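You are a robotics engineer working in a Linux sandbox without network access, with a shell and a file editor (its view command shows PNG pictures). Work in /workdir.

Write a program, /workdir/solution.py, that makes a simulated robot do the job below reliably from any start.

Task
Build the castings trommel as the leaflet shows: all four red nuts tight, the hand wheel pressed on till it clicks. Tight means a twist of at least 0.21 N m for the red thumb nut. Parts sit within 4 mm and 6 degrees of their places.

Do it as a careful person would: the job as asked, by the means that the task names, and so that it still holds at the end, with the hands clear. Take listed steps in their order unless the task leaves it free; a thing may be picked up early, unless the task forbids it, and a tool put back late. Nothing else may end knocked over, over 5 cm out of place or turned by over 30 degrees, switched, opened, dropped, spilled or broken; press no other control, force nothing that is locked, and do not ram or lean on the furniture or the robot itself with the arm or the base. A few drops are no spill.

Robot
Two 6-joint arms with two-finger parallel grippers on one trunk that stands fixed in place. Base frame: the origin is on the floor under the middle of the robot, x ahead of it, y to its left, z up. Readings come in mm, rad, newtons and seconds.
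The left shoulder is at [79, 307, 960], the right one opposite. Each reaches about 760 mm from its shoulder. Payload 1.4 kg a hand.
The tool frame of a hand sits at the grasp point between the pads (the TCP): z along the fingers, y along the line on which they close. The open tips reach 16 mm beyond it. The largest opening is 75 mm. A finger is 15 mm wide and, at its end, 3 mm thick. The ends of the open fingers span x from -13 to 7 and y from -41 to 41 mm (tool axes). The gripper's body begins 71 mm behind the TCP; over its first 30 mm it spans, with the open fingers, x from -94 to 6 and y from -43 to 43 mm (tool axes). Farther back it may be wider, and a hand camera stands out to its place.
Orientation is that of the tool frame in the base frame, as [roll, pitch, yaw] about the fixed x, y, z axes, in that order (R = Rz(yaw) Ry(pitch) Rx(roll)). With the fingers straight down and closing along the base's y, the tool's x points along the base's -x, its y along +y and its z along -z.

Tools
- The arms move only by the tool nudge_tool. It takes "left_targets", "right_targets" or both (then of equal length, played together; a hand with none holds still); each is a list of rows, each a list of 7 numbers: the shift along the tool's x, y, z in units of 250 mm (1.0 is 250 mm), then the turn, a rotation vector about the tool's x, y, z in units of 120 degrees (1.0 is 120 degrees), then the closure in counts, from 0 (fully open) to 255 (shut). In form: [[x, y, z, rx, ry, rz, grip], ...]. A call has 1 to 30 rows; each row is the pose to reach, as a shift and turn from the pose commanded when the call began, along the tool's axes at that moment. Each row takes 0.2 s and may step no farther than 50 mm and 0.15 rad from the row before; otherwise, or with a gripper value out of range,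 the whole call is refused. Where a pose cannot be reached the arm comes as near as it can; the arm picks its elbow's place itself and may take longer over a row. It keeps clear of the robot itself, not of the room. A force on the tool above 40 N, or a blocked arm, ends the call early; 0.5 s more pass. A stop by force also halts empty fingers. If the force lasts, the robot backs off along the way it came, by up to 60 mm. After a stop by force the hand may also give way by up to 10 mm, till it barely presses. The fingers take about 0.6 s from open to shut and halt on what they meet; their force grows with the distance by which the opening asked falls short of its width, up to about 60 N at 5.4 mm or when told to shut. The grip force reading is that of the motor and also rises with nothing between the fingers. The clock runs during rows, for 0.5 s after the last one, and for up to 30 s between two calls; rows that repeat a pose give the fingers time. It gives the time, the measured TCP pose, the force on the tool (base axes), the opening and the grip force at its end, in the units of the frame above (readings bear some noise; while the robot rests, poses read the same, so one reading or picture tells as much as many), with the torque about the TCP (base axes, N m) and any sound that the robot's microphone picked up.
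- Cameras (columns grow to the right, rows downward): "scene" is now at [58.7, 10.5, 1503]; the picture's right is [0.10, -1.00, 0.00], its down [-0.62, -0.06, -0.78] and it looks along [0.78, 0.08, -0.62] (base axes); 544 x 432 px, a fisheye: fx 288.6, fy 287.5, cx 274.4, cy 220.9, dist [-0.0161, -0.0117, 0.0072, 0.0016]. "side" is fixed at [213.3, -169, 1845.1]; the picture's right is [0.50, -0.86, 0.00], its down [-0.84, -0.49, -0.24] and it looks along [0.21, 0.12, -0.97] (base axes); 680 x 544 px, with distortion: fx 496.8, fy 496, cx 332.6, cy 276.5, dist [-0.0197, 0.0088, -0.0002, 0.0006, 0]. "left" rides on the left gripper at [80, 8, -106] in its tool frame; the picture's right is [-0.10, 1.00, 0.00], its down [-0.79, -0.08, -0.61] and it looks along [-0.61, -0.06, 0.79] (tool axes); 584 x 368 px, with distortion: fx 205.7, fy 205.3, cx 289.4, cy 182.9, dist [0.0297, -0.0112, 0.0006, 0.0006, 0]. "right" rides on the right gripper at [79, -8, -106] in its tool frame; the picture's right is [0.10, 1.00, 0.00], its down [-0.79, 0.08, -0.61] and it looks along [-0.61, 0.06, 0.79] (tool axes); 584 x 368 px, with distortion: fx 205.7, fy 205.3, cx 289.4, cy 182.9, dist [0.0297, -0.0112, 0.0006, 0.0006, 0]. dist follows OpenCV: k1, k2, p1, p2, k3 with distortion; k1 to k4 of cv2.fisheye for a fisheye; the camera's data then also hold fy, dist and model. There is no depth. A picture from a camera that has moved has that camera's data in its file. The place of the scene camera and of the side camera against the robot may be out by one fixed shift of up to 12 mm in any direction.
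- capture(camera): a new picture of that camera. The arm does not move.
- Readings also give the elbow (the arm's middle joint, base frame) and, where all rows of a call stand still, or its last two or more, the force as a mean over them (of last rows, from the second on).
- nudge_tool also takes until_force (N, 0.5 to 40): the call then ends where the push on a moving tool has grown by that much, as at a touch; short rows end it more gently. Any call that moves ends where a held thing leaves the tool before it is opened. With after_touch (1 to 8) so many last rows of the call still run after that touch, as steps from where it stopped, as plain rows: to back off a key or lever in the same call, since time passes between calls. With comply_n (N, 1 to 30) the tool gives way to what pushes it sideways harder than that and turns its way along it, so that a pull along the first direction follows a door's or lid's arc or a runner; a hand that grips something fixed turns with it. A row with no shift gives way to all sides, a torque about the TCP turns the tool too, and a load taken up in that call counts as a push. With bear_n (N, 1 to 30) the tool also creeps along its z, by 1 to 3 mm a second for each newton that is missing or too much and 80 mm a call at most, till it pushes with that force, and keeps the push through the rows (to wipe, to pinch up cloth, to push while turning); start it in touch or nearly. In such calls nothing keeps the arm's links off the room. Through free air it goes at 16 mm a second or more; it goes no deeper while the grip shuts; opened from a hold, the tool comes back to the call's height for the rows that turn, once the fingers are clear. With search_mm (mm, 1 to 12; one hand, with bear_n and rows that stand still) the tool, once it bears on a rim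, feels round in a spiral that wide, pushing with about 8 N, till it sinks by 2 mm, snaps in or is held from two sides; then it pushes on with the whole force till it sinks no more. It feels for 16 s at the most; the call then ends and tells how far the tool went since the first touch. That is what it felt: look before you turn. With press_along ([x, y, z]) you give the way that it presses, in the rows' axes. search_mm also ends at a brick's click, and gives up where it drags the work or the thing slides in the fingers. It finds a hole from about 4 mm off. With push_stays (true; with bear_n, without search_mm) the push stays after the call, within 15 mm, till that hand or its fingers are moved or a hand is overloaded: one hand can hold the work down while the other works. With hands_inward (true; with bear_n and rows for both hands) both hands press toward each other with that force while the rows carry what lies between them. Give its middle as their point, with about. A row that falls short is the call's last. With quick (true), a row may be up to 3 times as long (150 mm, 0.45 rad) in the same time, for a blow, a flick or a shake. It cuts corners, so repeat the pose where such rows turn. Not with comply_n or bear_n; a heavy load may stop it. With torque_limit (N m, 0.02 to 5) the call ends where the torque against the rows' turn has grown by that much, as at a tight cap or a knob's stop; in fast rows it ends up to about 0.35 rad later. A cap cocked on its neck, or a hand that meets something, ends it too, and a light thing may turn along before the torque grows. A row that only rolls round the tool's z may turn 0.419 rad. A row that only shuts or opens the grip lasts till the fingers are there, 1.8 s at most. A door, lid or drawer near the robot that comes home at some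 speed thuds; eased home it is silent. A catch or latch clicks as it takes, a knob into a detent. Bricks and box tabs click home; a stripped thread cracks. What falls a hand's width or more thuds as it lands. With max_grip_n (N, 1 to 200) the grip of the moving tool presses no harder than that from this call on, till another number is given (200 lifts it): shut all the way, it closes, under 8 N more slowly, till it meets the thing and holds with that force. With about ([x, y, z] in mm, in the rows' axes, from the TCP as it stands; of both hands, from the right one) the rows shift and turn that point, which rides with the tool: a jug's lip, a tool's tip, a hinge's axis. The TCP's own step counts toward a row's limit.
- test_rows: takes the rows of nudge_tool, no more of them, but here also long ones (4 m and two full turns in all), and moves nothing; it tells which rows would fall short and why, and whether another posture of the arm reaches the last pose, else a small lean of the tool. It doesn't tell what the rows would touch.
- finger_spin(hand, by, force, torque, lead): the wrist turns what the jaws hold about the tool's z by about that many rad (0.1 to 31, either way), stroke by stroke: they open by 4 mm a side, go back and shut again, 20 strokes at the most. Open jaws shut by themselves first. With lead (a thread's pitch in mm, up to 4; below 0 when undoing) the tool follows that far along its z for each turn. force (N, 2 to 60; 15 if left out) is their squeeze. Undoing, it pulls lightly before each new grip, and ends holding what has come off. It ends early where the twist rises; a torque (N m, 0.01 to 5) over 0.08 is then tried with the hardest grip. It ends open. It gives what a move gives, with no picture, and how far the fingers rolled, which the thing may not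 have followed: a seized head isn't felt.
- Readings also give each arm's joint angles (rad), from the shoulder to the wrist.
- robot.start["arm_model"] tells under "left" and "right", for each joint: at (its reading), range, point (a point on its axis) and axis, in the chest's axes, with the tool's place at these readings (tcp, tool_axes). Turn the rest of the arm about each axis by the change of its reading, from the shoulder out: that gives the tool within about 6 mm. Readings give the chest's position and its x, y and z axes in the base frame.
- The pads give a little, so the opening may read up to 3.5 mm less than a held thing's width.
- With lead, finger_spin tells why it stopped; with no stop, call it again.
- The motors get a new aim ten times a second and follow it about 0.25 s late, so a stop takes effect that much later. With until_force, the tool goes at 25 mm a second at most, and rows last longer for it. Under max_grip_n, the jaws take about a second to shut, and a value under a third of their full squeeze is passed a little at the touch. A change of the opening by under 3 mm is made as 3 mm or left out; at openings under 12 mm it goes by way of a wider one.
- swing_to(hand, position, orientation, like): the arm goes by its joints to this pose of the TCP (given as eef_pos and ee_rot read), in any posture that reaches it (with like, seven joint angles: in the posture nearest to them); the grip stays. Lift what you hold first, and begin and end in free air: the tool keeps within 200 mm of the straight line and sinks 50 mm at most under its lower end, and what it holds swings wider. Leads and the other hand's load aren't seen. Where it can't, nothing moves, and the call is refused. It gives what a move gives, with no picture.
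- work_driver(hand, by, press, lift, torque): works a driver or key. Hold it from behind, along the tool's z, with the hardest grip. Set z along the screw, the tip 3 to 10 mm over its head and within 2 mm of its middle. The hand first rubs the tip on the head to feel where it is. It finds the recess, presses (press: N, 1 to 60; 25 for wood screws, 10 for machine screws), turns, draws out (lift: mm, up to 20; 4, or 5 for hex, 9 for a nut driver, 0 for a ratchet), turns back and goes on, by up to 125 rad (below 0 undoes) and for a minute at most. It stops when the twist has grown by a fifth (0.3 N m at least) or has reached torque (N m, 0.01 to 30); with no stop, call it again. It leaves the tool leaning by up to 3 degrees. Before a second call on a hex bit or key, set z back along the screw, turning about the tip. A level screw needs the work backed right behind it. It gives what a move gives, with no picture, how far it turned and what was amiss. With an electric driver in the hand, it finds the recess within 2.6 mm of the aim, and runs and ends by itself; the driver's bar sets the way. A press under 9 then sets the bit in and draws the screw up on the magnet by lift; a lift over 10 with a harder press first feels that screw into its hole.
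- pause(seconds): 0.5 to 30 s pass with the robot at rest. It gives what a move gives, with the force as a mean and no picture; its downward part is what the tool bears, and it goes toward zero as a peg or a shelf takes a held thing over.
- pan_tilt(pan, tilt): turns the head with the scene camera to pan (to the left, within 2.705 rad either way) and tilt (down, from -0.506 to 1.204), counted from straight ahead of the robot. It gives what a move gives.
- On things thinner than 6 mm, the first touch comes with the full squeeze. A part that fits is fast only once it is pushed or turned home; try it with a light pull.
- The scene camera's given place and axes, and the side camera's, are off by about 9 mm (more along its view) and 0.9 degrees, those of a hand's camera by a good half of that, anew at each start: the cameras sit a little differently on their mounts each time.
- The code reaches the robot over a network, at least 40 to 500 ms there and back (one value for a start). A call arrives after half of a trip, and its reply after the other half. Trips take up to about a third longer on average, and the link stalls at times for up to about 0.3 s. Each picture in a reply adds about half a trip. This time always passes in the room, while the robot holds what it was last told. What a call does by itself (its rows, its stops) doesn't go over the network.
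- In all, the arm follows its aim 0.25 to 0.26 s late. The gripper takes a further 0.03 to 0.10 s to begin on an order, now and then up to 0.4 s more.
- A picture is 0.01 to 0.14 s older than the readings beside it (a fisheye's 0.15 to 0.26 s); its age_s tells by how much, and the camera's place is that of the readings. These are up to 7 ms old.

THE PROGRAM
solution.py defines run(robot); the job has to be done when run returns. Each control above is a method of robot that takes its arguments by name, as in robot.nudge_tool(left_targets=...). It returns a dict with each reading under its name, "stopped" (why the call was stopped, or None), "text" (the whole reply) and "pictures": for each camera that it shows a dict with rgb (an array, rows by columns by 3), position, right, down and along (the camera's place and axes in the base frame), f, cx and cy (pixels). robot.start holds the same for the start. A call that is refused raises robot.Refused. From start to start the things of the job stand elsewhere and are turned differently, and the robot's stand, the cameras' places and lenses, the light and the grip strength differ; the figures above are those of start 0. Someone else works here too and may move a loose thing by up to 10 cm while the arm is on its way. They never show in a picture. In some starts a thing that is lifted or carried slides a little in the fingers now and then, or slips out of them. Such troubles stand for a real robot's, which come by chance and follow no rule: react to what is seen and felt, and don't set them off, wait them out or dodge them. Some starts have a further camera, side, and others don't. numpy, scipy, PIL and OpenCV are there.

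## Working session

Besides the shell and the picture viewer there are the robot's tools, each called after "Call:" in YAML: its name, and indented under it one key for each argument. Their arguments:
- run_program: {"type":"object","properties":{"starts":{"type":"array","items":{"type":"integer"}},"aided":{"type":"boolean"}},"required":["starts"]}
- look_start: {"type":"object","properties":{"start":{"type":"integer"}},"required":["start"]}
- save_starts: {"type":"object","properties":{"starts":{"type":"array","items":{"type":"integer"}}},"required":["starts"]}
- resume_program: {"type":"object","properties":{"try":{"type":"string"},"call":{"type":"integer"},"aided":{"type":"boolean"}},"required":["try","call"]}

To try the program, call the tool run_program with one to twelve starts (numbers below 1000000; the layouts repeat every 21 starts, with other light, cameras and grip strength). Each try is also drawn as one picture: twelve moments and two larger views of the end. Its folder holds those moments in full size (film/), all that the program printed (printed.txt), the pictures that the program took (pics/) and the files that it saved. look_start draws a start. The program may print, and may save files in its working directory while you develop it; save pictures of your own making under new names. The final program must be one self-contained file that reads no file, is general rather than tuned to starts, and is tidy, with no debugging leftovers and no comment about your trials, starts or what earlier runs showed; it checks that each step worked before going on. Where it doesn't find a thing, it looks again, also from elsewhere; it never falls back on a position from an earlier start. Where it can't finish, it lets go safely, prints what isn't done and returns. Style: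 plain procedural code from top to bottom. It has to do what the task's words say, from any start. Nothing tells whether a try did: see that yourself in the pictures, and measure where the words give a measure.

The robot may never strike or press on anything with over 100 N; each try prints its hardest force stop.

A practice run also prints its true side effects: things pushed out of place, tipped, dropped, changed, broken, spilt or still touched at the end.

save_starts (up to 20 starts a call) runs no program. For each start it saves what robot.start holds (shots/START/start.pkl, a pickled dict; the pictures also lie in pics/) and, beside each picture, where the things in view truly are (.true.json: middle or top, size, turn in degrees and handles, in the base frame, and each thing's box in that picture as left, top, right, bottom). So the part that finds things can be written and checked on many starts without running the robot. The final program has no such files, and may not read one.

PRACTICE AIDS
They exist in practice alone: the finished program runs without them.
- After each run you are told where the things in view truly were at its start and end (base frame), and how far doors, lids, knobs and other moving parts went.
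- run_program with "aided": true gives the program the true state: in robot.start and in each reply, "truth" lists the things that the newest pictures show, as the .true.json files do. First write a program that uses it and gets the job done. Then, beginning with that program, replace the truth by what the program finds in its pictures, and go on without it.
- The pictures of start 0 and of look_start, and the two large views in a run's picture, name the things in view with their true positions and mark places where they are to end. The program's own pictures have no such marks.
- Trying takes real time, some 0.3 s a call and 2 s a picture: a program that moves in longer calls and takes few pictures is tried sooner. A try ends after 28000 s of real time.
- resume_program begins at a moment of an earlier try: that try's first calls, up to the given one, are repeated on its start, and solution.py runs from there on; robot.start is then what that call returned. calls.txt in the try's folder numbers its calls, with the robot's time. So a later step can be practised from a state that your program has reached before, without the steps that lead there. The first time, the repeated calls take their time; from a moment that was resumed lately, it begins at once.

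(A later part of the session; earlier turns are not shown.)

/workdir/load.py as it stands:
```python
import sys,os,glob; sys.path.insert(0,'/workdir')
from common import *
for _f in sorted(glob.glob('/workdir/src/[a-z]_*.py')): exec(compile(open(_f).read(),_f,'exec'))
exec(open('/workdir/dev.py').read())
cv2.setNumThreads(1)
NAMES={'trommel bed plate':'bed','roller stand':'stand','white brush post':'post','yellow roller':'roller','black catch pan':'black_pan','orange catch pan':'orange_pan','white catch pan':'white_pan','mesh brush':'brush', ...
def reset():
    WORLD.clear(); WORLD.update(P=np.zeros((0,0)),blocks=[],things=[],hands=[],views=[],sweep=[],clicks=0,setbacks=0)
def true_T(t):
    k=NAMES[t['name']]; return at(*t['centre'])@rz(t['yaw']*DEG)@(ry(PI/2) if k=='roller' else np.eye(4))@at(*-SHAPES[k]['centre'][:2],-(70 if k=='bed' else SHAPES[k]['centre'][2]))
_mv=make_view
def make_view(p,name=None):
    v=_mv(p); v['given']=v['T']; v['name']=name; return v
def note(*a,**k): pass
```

```bash
cd /workdir && ls runs/021_start1185 && sed -n 1,140p runs/021_start1185/log.txt | cut -c1-220
```

```text
calls.txt
cp_109.pkl
cp_126.pkl
cp_221.pkl
cp_222.pkl
cp_23.pkl
film
film.png
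log.txt
pics
printed.txt
snaps.pkl
solution.py
   5    10   .pic c=scene f=
   6    10   .pic c=scene f=table:0.46(45.7) bed:0.45(4.6) left_:0.47(2.3) right:0.50(3.4)
   8    15   .pic c=right f=fing+:0.83(9.5) bed+:0.49(22.7) right:0.48(2.1) bed:0.50(1.6)
  10    18   .pic c=right f=fing+:0.94(1.1) bed+:0.46(6.2) right:0.43(6.0) bed:0.52(2.3)
  12    23   .pic c=right f=fing+:0.93(0.8) right:0.47(4.4) right:0.47(2.7)
  14    26   .pic c=right f=fing+:0.89(0.2) right:0.48(7.6) bed:0.54(2.6)
  17    32   .pic c=left f=fing+:0.93(9.2) bed+:0.49(6.5) right:0.55(6.2) left_:0.53(5.4) bed:0.64(1.7)
  19    35   .pic c=left f=fing+:0.89(1.5) bed+:0.45(11.2) left_:0.57(8.8) bed:0.64(2.1)
  21    40   .pic c=left f=fing+:0.69(0.7) left_:0.63(3.5) left_:0.62(2.3)
  23    43 ends fits=[62.1 50.7]
  23    43 arm fit=62.06
  23    43 arm fit=49.69
  23    43 board fit=53.32
  23    43 board fit=43.97
  23    43 found r=tab lea27 bed24 lef16 rig22 dru38 ora36 bla41 whe31 bru40 rol rol rol rol nut49 nut48 nut46 nut42 pos pos whi23 hop30 sta26 sta23 marks=[ 250.7  -11.5    0.4  467.2   57.3   10.9  452.   347.1  -89.1  
  23    43   .pic c=left f=fing+:0.87(0.8) left_:0.52(3.9) bed:0.63(3.7)
  23    43 == take_stock True real=101 cpu=21
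  24    43 tall kind=drum hidden=True score=0.39
  24    43 tall kind=hopper hidden=False score=0.47
  24    43 plan stand hand=left cost=inf k=4 spot=False
  24    43   .pic c=scene f=
  26    63   .pic c=left f=fing+:0.92(0.8) left_:0.58(3.8) bed:0.58(1.3) stand:0.65(1.4)
  27    66 hang by=[-3.2 -0.3 -2.4] turn=0.26
  28    69 at grasp miss=[-0.1  0.9 -0.5]
  29    70 shut width=29.00 due=30
  30    72 lifted short=-2.13
  30    72 route short=-1.95 top=967.57
  33    81 watch s=[63.2 44.3 26.4 21.6 57.1 56.6 39.4 27.1 17.8] moved=[-0.2 -0.1 -0.1 -0.2 -0.1 -0.1] slid=False
  33    81   .pic c=left f=left_:0.48(2.7) bed:0.63(1.7) stand:0.64(0.3)
  37    89 plan nut hand=right cost=inf k=7 spot=False
  37    89   .pic c=left f=fing+:0.83(1.2) left_:0.56(2.3) bed:0.61(0.8) stand:0.60(0.5)
  40    99 collar s=[64.  24.7]
  40    99   .pic c=right f=fing+:0.89(2.0) right:0.67(2.9) bed:0.50(3.8) nut:0.69(2.4)
  41   102 hang by=[1.8 2.7 0.7] turn=0.28
  42   104 at grasp miss=[-0.6 -0.9 -1.3]
  43   105 shut width=27.60 due=27.60
  44   107 lifted short=1.43
  44   107 route short=0 top=836.97
  46   111 watch s=[61.2 52.7 11.3 50.6 55.9 55.3] moved=[-1.8 -0.  -0.3 -1.8 -1.   0.9] slid=False
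  46   111 collar s=[56.9 13.3]
  46   111   .pic c=right f=right:0.64(4.6) nut:0.63(2.2)
  50   119 collar s=[69.2 27.8]
  50   119   .pic c=right f=fing+:0.90(1.9) right:0.57(1.7) nut:0.75(2.0)
  51   123 drag option cost=1.62 gap=63.13 tilts=[50. 40.]
  53   129   .pic c=right f=bed:0.50(2.3) bed:0.51(0.4)
  54   132 hang by=[-1.6 -0.6  0.4] turn=0.27
  55   134 at grasp miss=[-1.5 -0.5  0.1]
  58   141   .pic c=left f=bed:0.56(2.3) bed:0.56(0.3)
  59   144 hang by=[ 3.8 -1.6  2.8] turn=0.12
  60   147 at grasp miss=[0.3 0.8 1.4]
  62   150 drag now=[466.5  60.    5.9] pull=5.52 F=[6.2 6.2] z=[0.6 1.7] w=[7.3 7.2]
  63   151 drag now=[462.9  62.4   1.5] pull=6.06 F=[6.8 6.8] z=[0.3 1.5] w=[7.3 7.2]
  64   152 drag now=[458.9  63.9  -2.8] pull=6.59 F=[7.4 7.5] z=[0.5 1.9] w=[7.2 7.2]
  65   153 drag now=[455.4  64.4  -6.9] pull=7.12 F=[8.1 8.2] z=[0.2 0.4] w=[7.2 7.2]
  66   154 drag now=[451.6  65.  -11.4] pull=7.60 F=[8.7 8.9] z=[0.6 2.4] w=[7.3 7.3]
  67   156 drag now=[448.   64.8 -16.6] pull=8.00 F=[9.3 9.5] z=[1.  1.4] w=[7.3 7.3]
  68   157 drag now=[444.5  64.2 -21.6] pull=8.42 F=[ 9.8 10. ] z=[0.9 1.2] w=[7.3 7.2]
  69   158 drag now=[441.4  62.8 -25.8] pull=8.94 F=[10.3 10.5] z=[1.4 1. ] w=[7.4 7.2]
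  70   160 drag now=[438.   59.1 -29.2] pull=9.55 F=[10.9 11.1] z=[1.1 1.3] w=[7.5 7.2]
  71   161 drag now=[434.6  55.8 -32.4] pull=10.22 F=[11.3 11.5] z=[ 1.3 -0.2] w=[7.5 7.2]
  72   162 drag now=[432.7  54.3 -33.8] pull=11.18 F=[11.9 12. ] z=[1.2 0.2] w=[7.4 7.2]
  73   164 !! nudge_tool stopped=stopped in row 3 (left hand): the arm was blocked; the commanded pose is now the measured one text=left joints allow a turn about the tool's z of: [1.745, -2.443] | right joints allow a t
  73   164 drag now=[429.3  52.  -32.3] pull=12.50 F=[12.6 12.7] z=[ 0.3 -0. ] w=[7.3 7.2]
  74   167 drag now=[427.9  52.3 -37.5] pull=13.10 F=[13.7 13.7] z=[ 1.7 -0.5] w=[7.2 7.2]
  75   168 drag now=[424.2  50.5 -40.9] pull=13.92 F=[14.2 14.2] z=[ 1.3 -1.3] w=[7.5 7. ]
  76   170 drag now=[420.2  49.2 -44.4] pull=14.70 F=[14.9 14.9] z=[ 1.5 -1.1] w=[7.6 7.2]
  77   171 drag now=[418.9  47.3 -49. ] pull=15.29 F=[15.6 15.5] z=[ 1.7 -0.7] w=[7.5 7.2]
  78   172 drag now=[415.8  48.  -53.8] pull=15.83 F=[16.2 15.9] z=[ 2. -1.] w=[7.5 7.2]
  79   174 !! nudge_tool stopped=stopped in row 3 (left hand): the arm was blocked; the commanded pose is now the measured one text=left joints allow a turn about the tool's z of: [1.745, -2.443] | right joints allow a t
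  79   174 drag now=[414.7  46.7 -57.1] pull=16.52 F=[16.7 16.3] z=[0.5 0.4] w=[7.3 7.2]
  80   177 !! nudge_tool stopped=stopped in row 13 (left hand): the arm was blocked; the commanded pose is now the measured one text=left joints allow a turn about the tool's z of: [1.745, -2.443] | right joints allow a 
  80   177 drag now=[421.2  50.3 -72.5] pull=15.57 F=[17.4 16.8] z=[0.8 0.6] w=[7.3 7.3]
  81   180 !! nudge_tool stopped=stopped in row 10 (left hand): the arm was blocked; the commanded pose is now the measured one text=left joints allow a turn about the tool's z of: [1.571, -2.443] | right joints allow a 
  81   180 drag now=[417.9  55.  -86.2] pull=14.98 F=[16.4 16.1] z=[2.  0.9] w=[7.2 7.3]
  82   184 !! nudge_tool stopped=stopped in row 14 (left hand): the arm was blocked; the commanded pose is now the measured one text=left joints allow a turn about the tool's z of: [1.571, -2.618] | right joints allow a 
  82   184 drag now=[428.   53.3 -92.3] pull=14.66 F=[16.2 12.1] z=[2.5 0.7] w=[7.2 7.2]
  83   184   .pic c=left f=bed:0.54(2.6)
  84   184   .pic c=right f=bed:0.46(2.6)
  88   192 dragged bed=[431.   54.  -91.5] end=[425.7  53.6 -90. ]
  89   198 !! nudge_tool stopped=None text=left hand out of reach, approached as far as the arm can: row 21 (row 21: joint 4 at its end (1 is at the shoulder); short by 39.0 mm and 0.052 rad) | left joints allow a turn a
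  92   205   .pic c=scene f=table:0.45(16.0) bed:0.48(0.7) left_:0.46(10.3) right:0.49(0.7)
  94   210   .pic c=right f=fing+:0.93(0.2) right:0.63(0.4) bed:0.52(2.5)
  96   214   .pic c=right f=right:0.44(2.3) bed:0.54(2.3)
  98   218   .pic c=right f=right:0.44(2.8)
 100   221   .pic c=right f=right:0.49(4.0) bed:0.48(2.7)
 103   227   .pic c=left f=fing+:0.92(0.6) left_:0.59(1.1) bed:0.59(1.2)
 105   230   .pic c=left f=left_:0.57(3.0) bed:0.61(1.6)
 107   234   .pic c=left f=left_:0.59(1.7)
 109   238 ends fits=[56.3 46.5]
 109   238 arm fit=58.10
 109   238 arm fit=51.43
 109   238 board fit=53.25
 109   238 board fit=46.83
 109   238 found r=tab lea31 bed26 lef20 rig19 dru40 ora35 bla43 whe28 bru43 rol rol rol rol nut45 nut47 nut44 nut36 pos pos whi24 hop28 sta21 sta23 marks=[ 251.7   -6.7    0.3  430.5   52.6  -91.8  461.5  365.9  -90.2  
 109   238   .pic c=left f=left_:0.56(3.0) bed:0.59(1.9)
 109   238 == place_bed True real=487 cpu=52
 110   238 tall kind=drum hidden=True score=0.44
 110   238 tall kind=hopper hidden=False score=0.48
 110   238 plan stand hand=left cost=0.56 k=5 spot=False
 110   238   .pic c=scene f=
 112   258   .pic c=left f=left_:0.60(0.7) bed:0.60(1.6) stand:0.60(1.2)
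 113   261 hang by=[-14.8   9.2  -9.7] turn=2.50
 114   263 at grasp miss=[0.3 0.  1.5]
 115   264 shut width=28.90 due=30
 116   266 lifted short=-1.14
 116   266 route short=0 top=845.59
 118   269 watch s=[65.  51.1 29.3 22.  57.8 57.8 57.  25.4 22.9] moved=[-0.6 -0.1  0.8 -0.1 -0.1 -0. ] slid=False
 118   269   .pic c=left f=bed:0.64(0.2) stand:0.67(1.0)
 119   272 hang by=[-2.2  2.3 -2.7] turn=0.52
 120   272 watch s=[64.7 48.6 27.9 18.8 57.9 57.9 57.9 28.2 21.7] moved=[-0.1 -0.   0.  -0.   0.1  0. ] slid=False
 120   272 hover off=[-2.5 -2.4  3.4] attempt=0
 120   272   .pic c=left f=bed:0.62(0.3)
 121   276 peck off=[-1.  -2.3 -5.9]
 122   278 down off=[-2.4 -1.4  1.9]
 123   282 shaken off=[-1.4 -0.7  1.7]
 126   286 misfit stand found=True shift=[-0.7 -0.4  1. ] turn=0.30
 126   286   .pic c=left f=bed:0.62(0.6) stand:0.69(0.9)
 126   286 == stand True real=558 cpu=55
 126   286 SAID e=In place: stand
 127   286 tall kind=drum hidden=True score=0.19
 127   286 tall kind=hopper hidden=True score=0.18
 127   286 ERROR e=no hand can take the stand
 127   286   .pic c=scene f=
 129   290   .pic c=scene f=bed:0.48(0.6) left_:0.55(7.9) right:0.60(0.5)
 130   290 tall kind=drum hidden=False score=0.67
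 130   290 tall kind=hopper hidden=False score=0.46
 130   290   .pic c=scene f=
 131   290   .pic c=scene f=bed:0.48(0.5)
 133   294   .pic c=left f=
 135   297   .pic c=left f=left_:0.70(2.0)
 137   303   .pic c=left f=left_:0.70(0.6) bed:0.60(0.8)
 139   306   .pic c=left f=left_:0.64(2.8) bed:0.59(1.4)
 141   310   .pic c=left f=left_:0.73(1.8)
 143   313   .pic c=left f=left_:0.67(1.8) bed:0.58(1.6)
 146   324   .pic c=right f=right:0.78(1.0) bed:0.51(1.1)
 148   327   .pic c=right f=right:0.66(1.6) bed:0.52(2.1)
 150   332   .pic c=right f=right:0.67(2.7)
 152   334 ERROR e=no hand can take the stand
 152   334   .pic c=right f=right:0.64(4.9) bed:0.52(3.3)
 155   342   .pic c=scene f=bed:0.47(0.7) left_:0.52(6.7) right:0.61(0.6)
```

```bash
cd /workdir && export OMP_NUM_THREADS=1 OPENBLAS_NUM_THREADS=1; python3 snap.py 021_start1185 37 107 135 141 --k stand,hopper,left_board --full --s 1.25; sed -n 140,200p runs/021_start1185/log.txt | cut -c1-200
```

```text
 155   342   .pic c=scene f=bed:0.47(0.7) left_:0.52(6.7) right:0.61(0.6)
 156   342 tall kind=drum hidden=False score=0.65
 156   342 tall kind=hopper hidden=False score=0.46
 156   342   .pic c=scene f=
 157   342   .pic c=scene f=bed:0.48(0.5)
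 159   346   .pic c=left f=
 161   348   .pic c=left f=left_:0.62(2.1)
 163   354   .pic c=left f=left_:0.69(0.9) bed:0.61(0.6)
 165   357   .pic c=left f=left_:0.63(2.4) bed:0.58(1.4)
 167   361   .pic c=left f=left_:0.73(1.5)
 169   364   .pic c=left f=left_:0.65(1.5) bed:0.58(1.6)
 172   375   .pic c=right f=right:0.78(0.6) bed:0.50(1.6)
 174   378   .pic c=right f=right:0.67(1.1) bed:0.53(1.9)
 176   382   .pic c=right f=right:0.71(2.8)
 178   385 ERROR e=no hand can take the stand
 178   385   .pic c=right f=right:0.66(3.0) bed:0.52(1.8)
 181   391   .pic c=scene f=bed:0.48(0.9) left_:0.52(5.9) right:0.60(0.6)
 182   391 tall kind=drum hidden=False score=0.65
 182   391 tall kind=hopper hidden=False score=0.46
 182   391   .pic c=scene f=
 183   391   .pic c=scene f=bed:0.48(0.5)
 185   395   .pic c=left f=
 187   399   .pic c=left f=left_:0.65(2.1)
 189   404   .pic c=left f=left_:0.71(0.8) bed:0.60(0.6)
 191   408   .pic c=left f=left_:0.64(3.2) bed:0.61(2.3)
 193   412   .pic c=left f=left_:0.73(1.7)
 195   415 ERROR e=no hand can take the stand
 195   415   .pic c=left f=left_:0.66(1.3) bed:0.58(1.6)
 198   421   .pic c=scene f=bed:0.48(1.0) left_:0.54(4.8) right:0.61(0.6)
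 199   421 tall kind=drum hidden=False score=0.66
 199   421 tall kind=hopper hidden=False score=0.46
 199   421   .pic c=scene f=
 200   421   .pic c=scene f=bed:0.47(0.7)
 202   424   .pic c=left f=
 204   428   .pic c=left f=left_:0.46(4.4)
 206   433   .pic c=left f=left_:0.71(0.7) bed:0.60(1.0)
 208   436   .pic c=left f=left_:0.64(2.9) bed:0.62(1.4)
 210   440   .pic c=left f=left_:0.73(1.8)
 212   443   .pic c=left f=left_:0.65(1.6) bed:0.58(1.4)
 215   453   .pic c=right f=right:0.78(0.4) bed:0.50(1.5)
 217   457   .pic c=right f=right:0.66(1.1) bed:0.51(2.0)
 219   461   .pic c=right f=right:0.66(2.4)
 221   464 ERROR e=no hand can take the stand
 221   464   .pic c=right f=right:0.60(3.0) bed:0.50(2.7)
 221   464 == stand False real=835 cpu=92
 222   469 == clear_hands True real=839 cpu=92
 222   469 SAID e=Not done: stand, nut, nut, roller, roller, roller, roller, black_pan, orange_pan, white_pan, post, post, brush, nut, nut, drum, hopper, wheel
```

View /workdir/tmp/v.png

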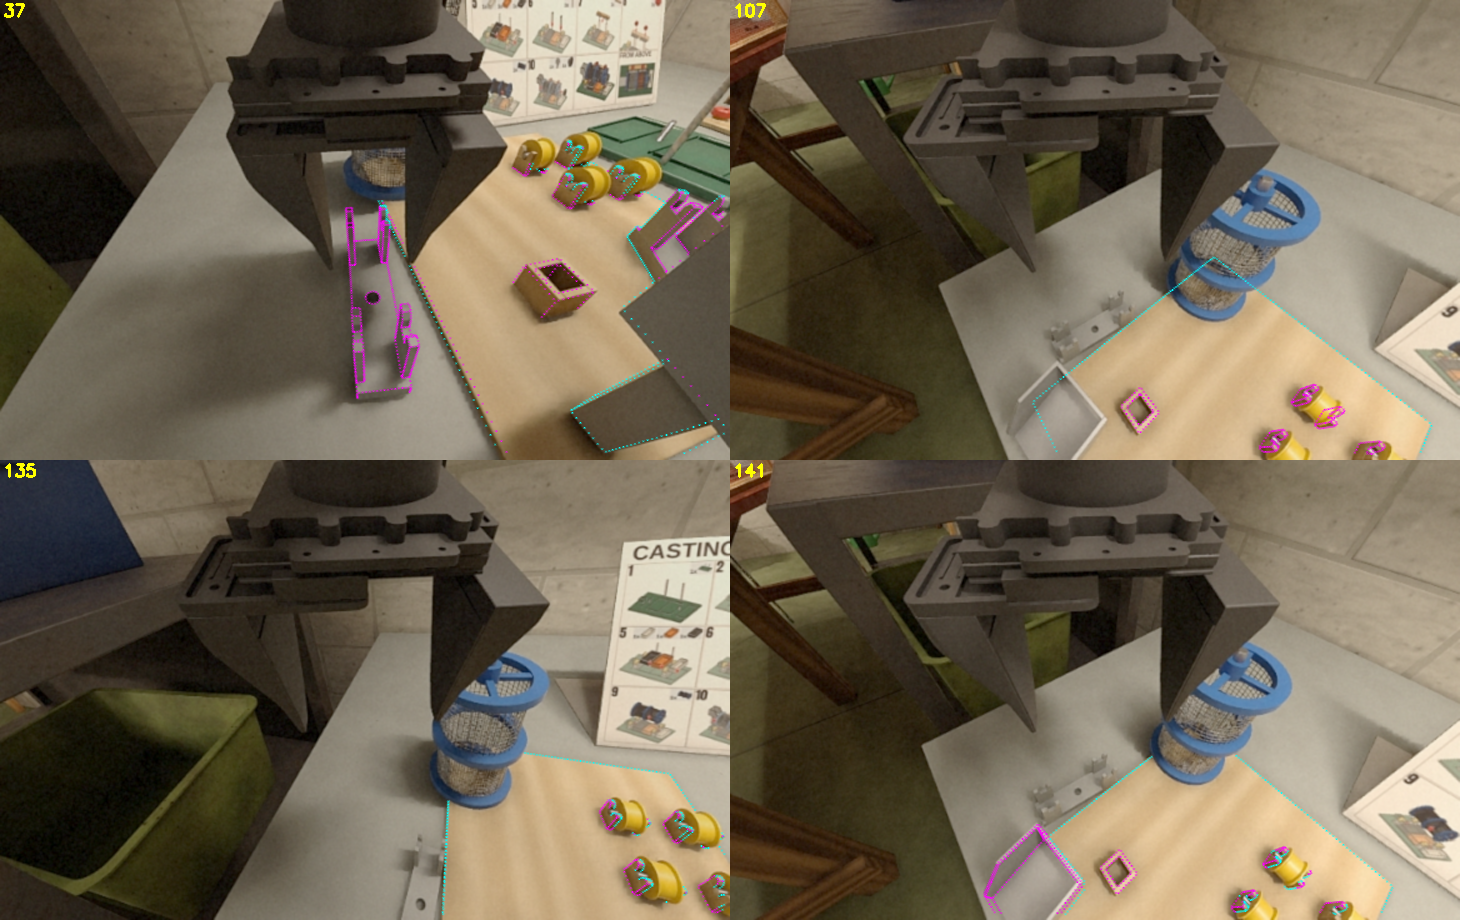

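```bash
cd /workdir && export OMP_NUM_THREADS=1 OPENBLAS_NUM_THREADS=1; cat tmp/fv.py; cat tmp/t5.py | head -60; cat dev/x5.py
```

```text
exec(open('/workdir/tmp/calls.py').read())
np.set_printoptions(precision=1,suppress=True,linewidth=200)
def restore(run,n):
    """WORLD as after picture n, with the views since the last scene picture"""
    d='/workdir/runs/'+run; load_cp(d,n); f=open(d+'/snaps.pkl','rb'); P=[]
    while 1:
        try: p=pickle.load(f)
        except EOFError: break
        if p['n']>n: break
        if 'png' in p: P=[p] if p['name']=='scene' else P+[p]
    WORLD['head']=[b for b in WORLD['blocks'] if b.get('name')=='scene'][0]
    for p in P:
        for h,(T,w,q,e) in zip(WORLD['hands'],p['hands']): h.update(q=q,width=w,errors=e,holds=None)
        refresh()
        cam=WORLD['head'] if p['name']=='scene' else WORLD['hands'][p['name']=='right']['camera']; cam['T']=p['cam']
        keep_view(dict(make_view(dict(p['pic'],rgb=cv2.imdecode(p['png'],1))),camera=cam,T=p['cam']))
    return P
exec(open('/workdir/tmp/fv.py').read())
def note(tag,**k): print(tag,k)
def at_pic(run,n,kind):
    P=restore(run,n); p=P[-1]; v=WORLD['views'][-1]; hand=v['camera']['hand']
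    v['camera']['local']=inv(hand['T'])@p['cam']
    for t in WORLD['things']: t.update(found=False,on=None,hand=None)
    for k,T,h in p['things']:
        t=[t for t in things_of(k) if not t['found']][0]; t.update(found=True,local=inv(hand['T'])@T if h else T,on=hand if h else None,hand=hand if h else None)
    refresh(); v['T']=v['camera']['T']
    return v,min([t for t in things_of(kind) if t['found']],key=lambda t:norm(centre_of(t)-hand['T'][:3,3]))

def experiment(robot): full_run(robot)
```

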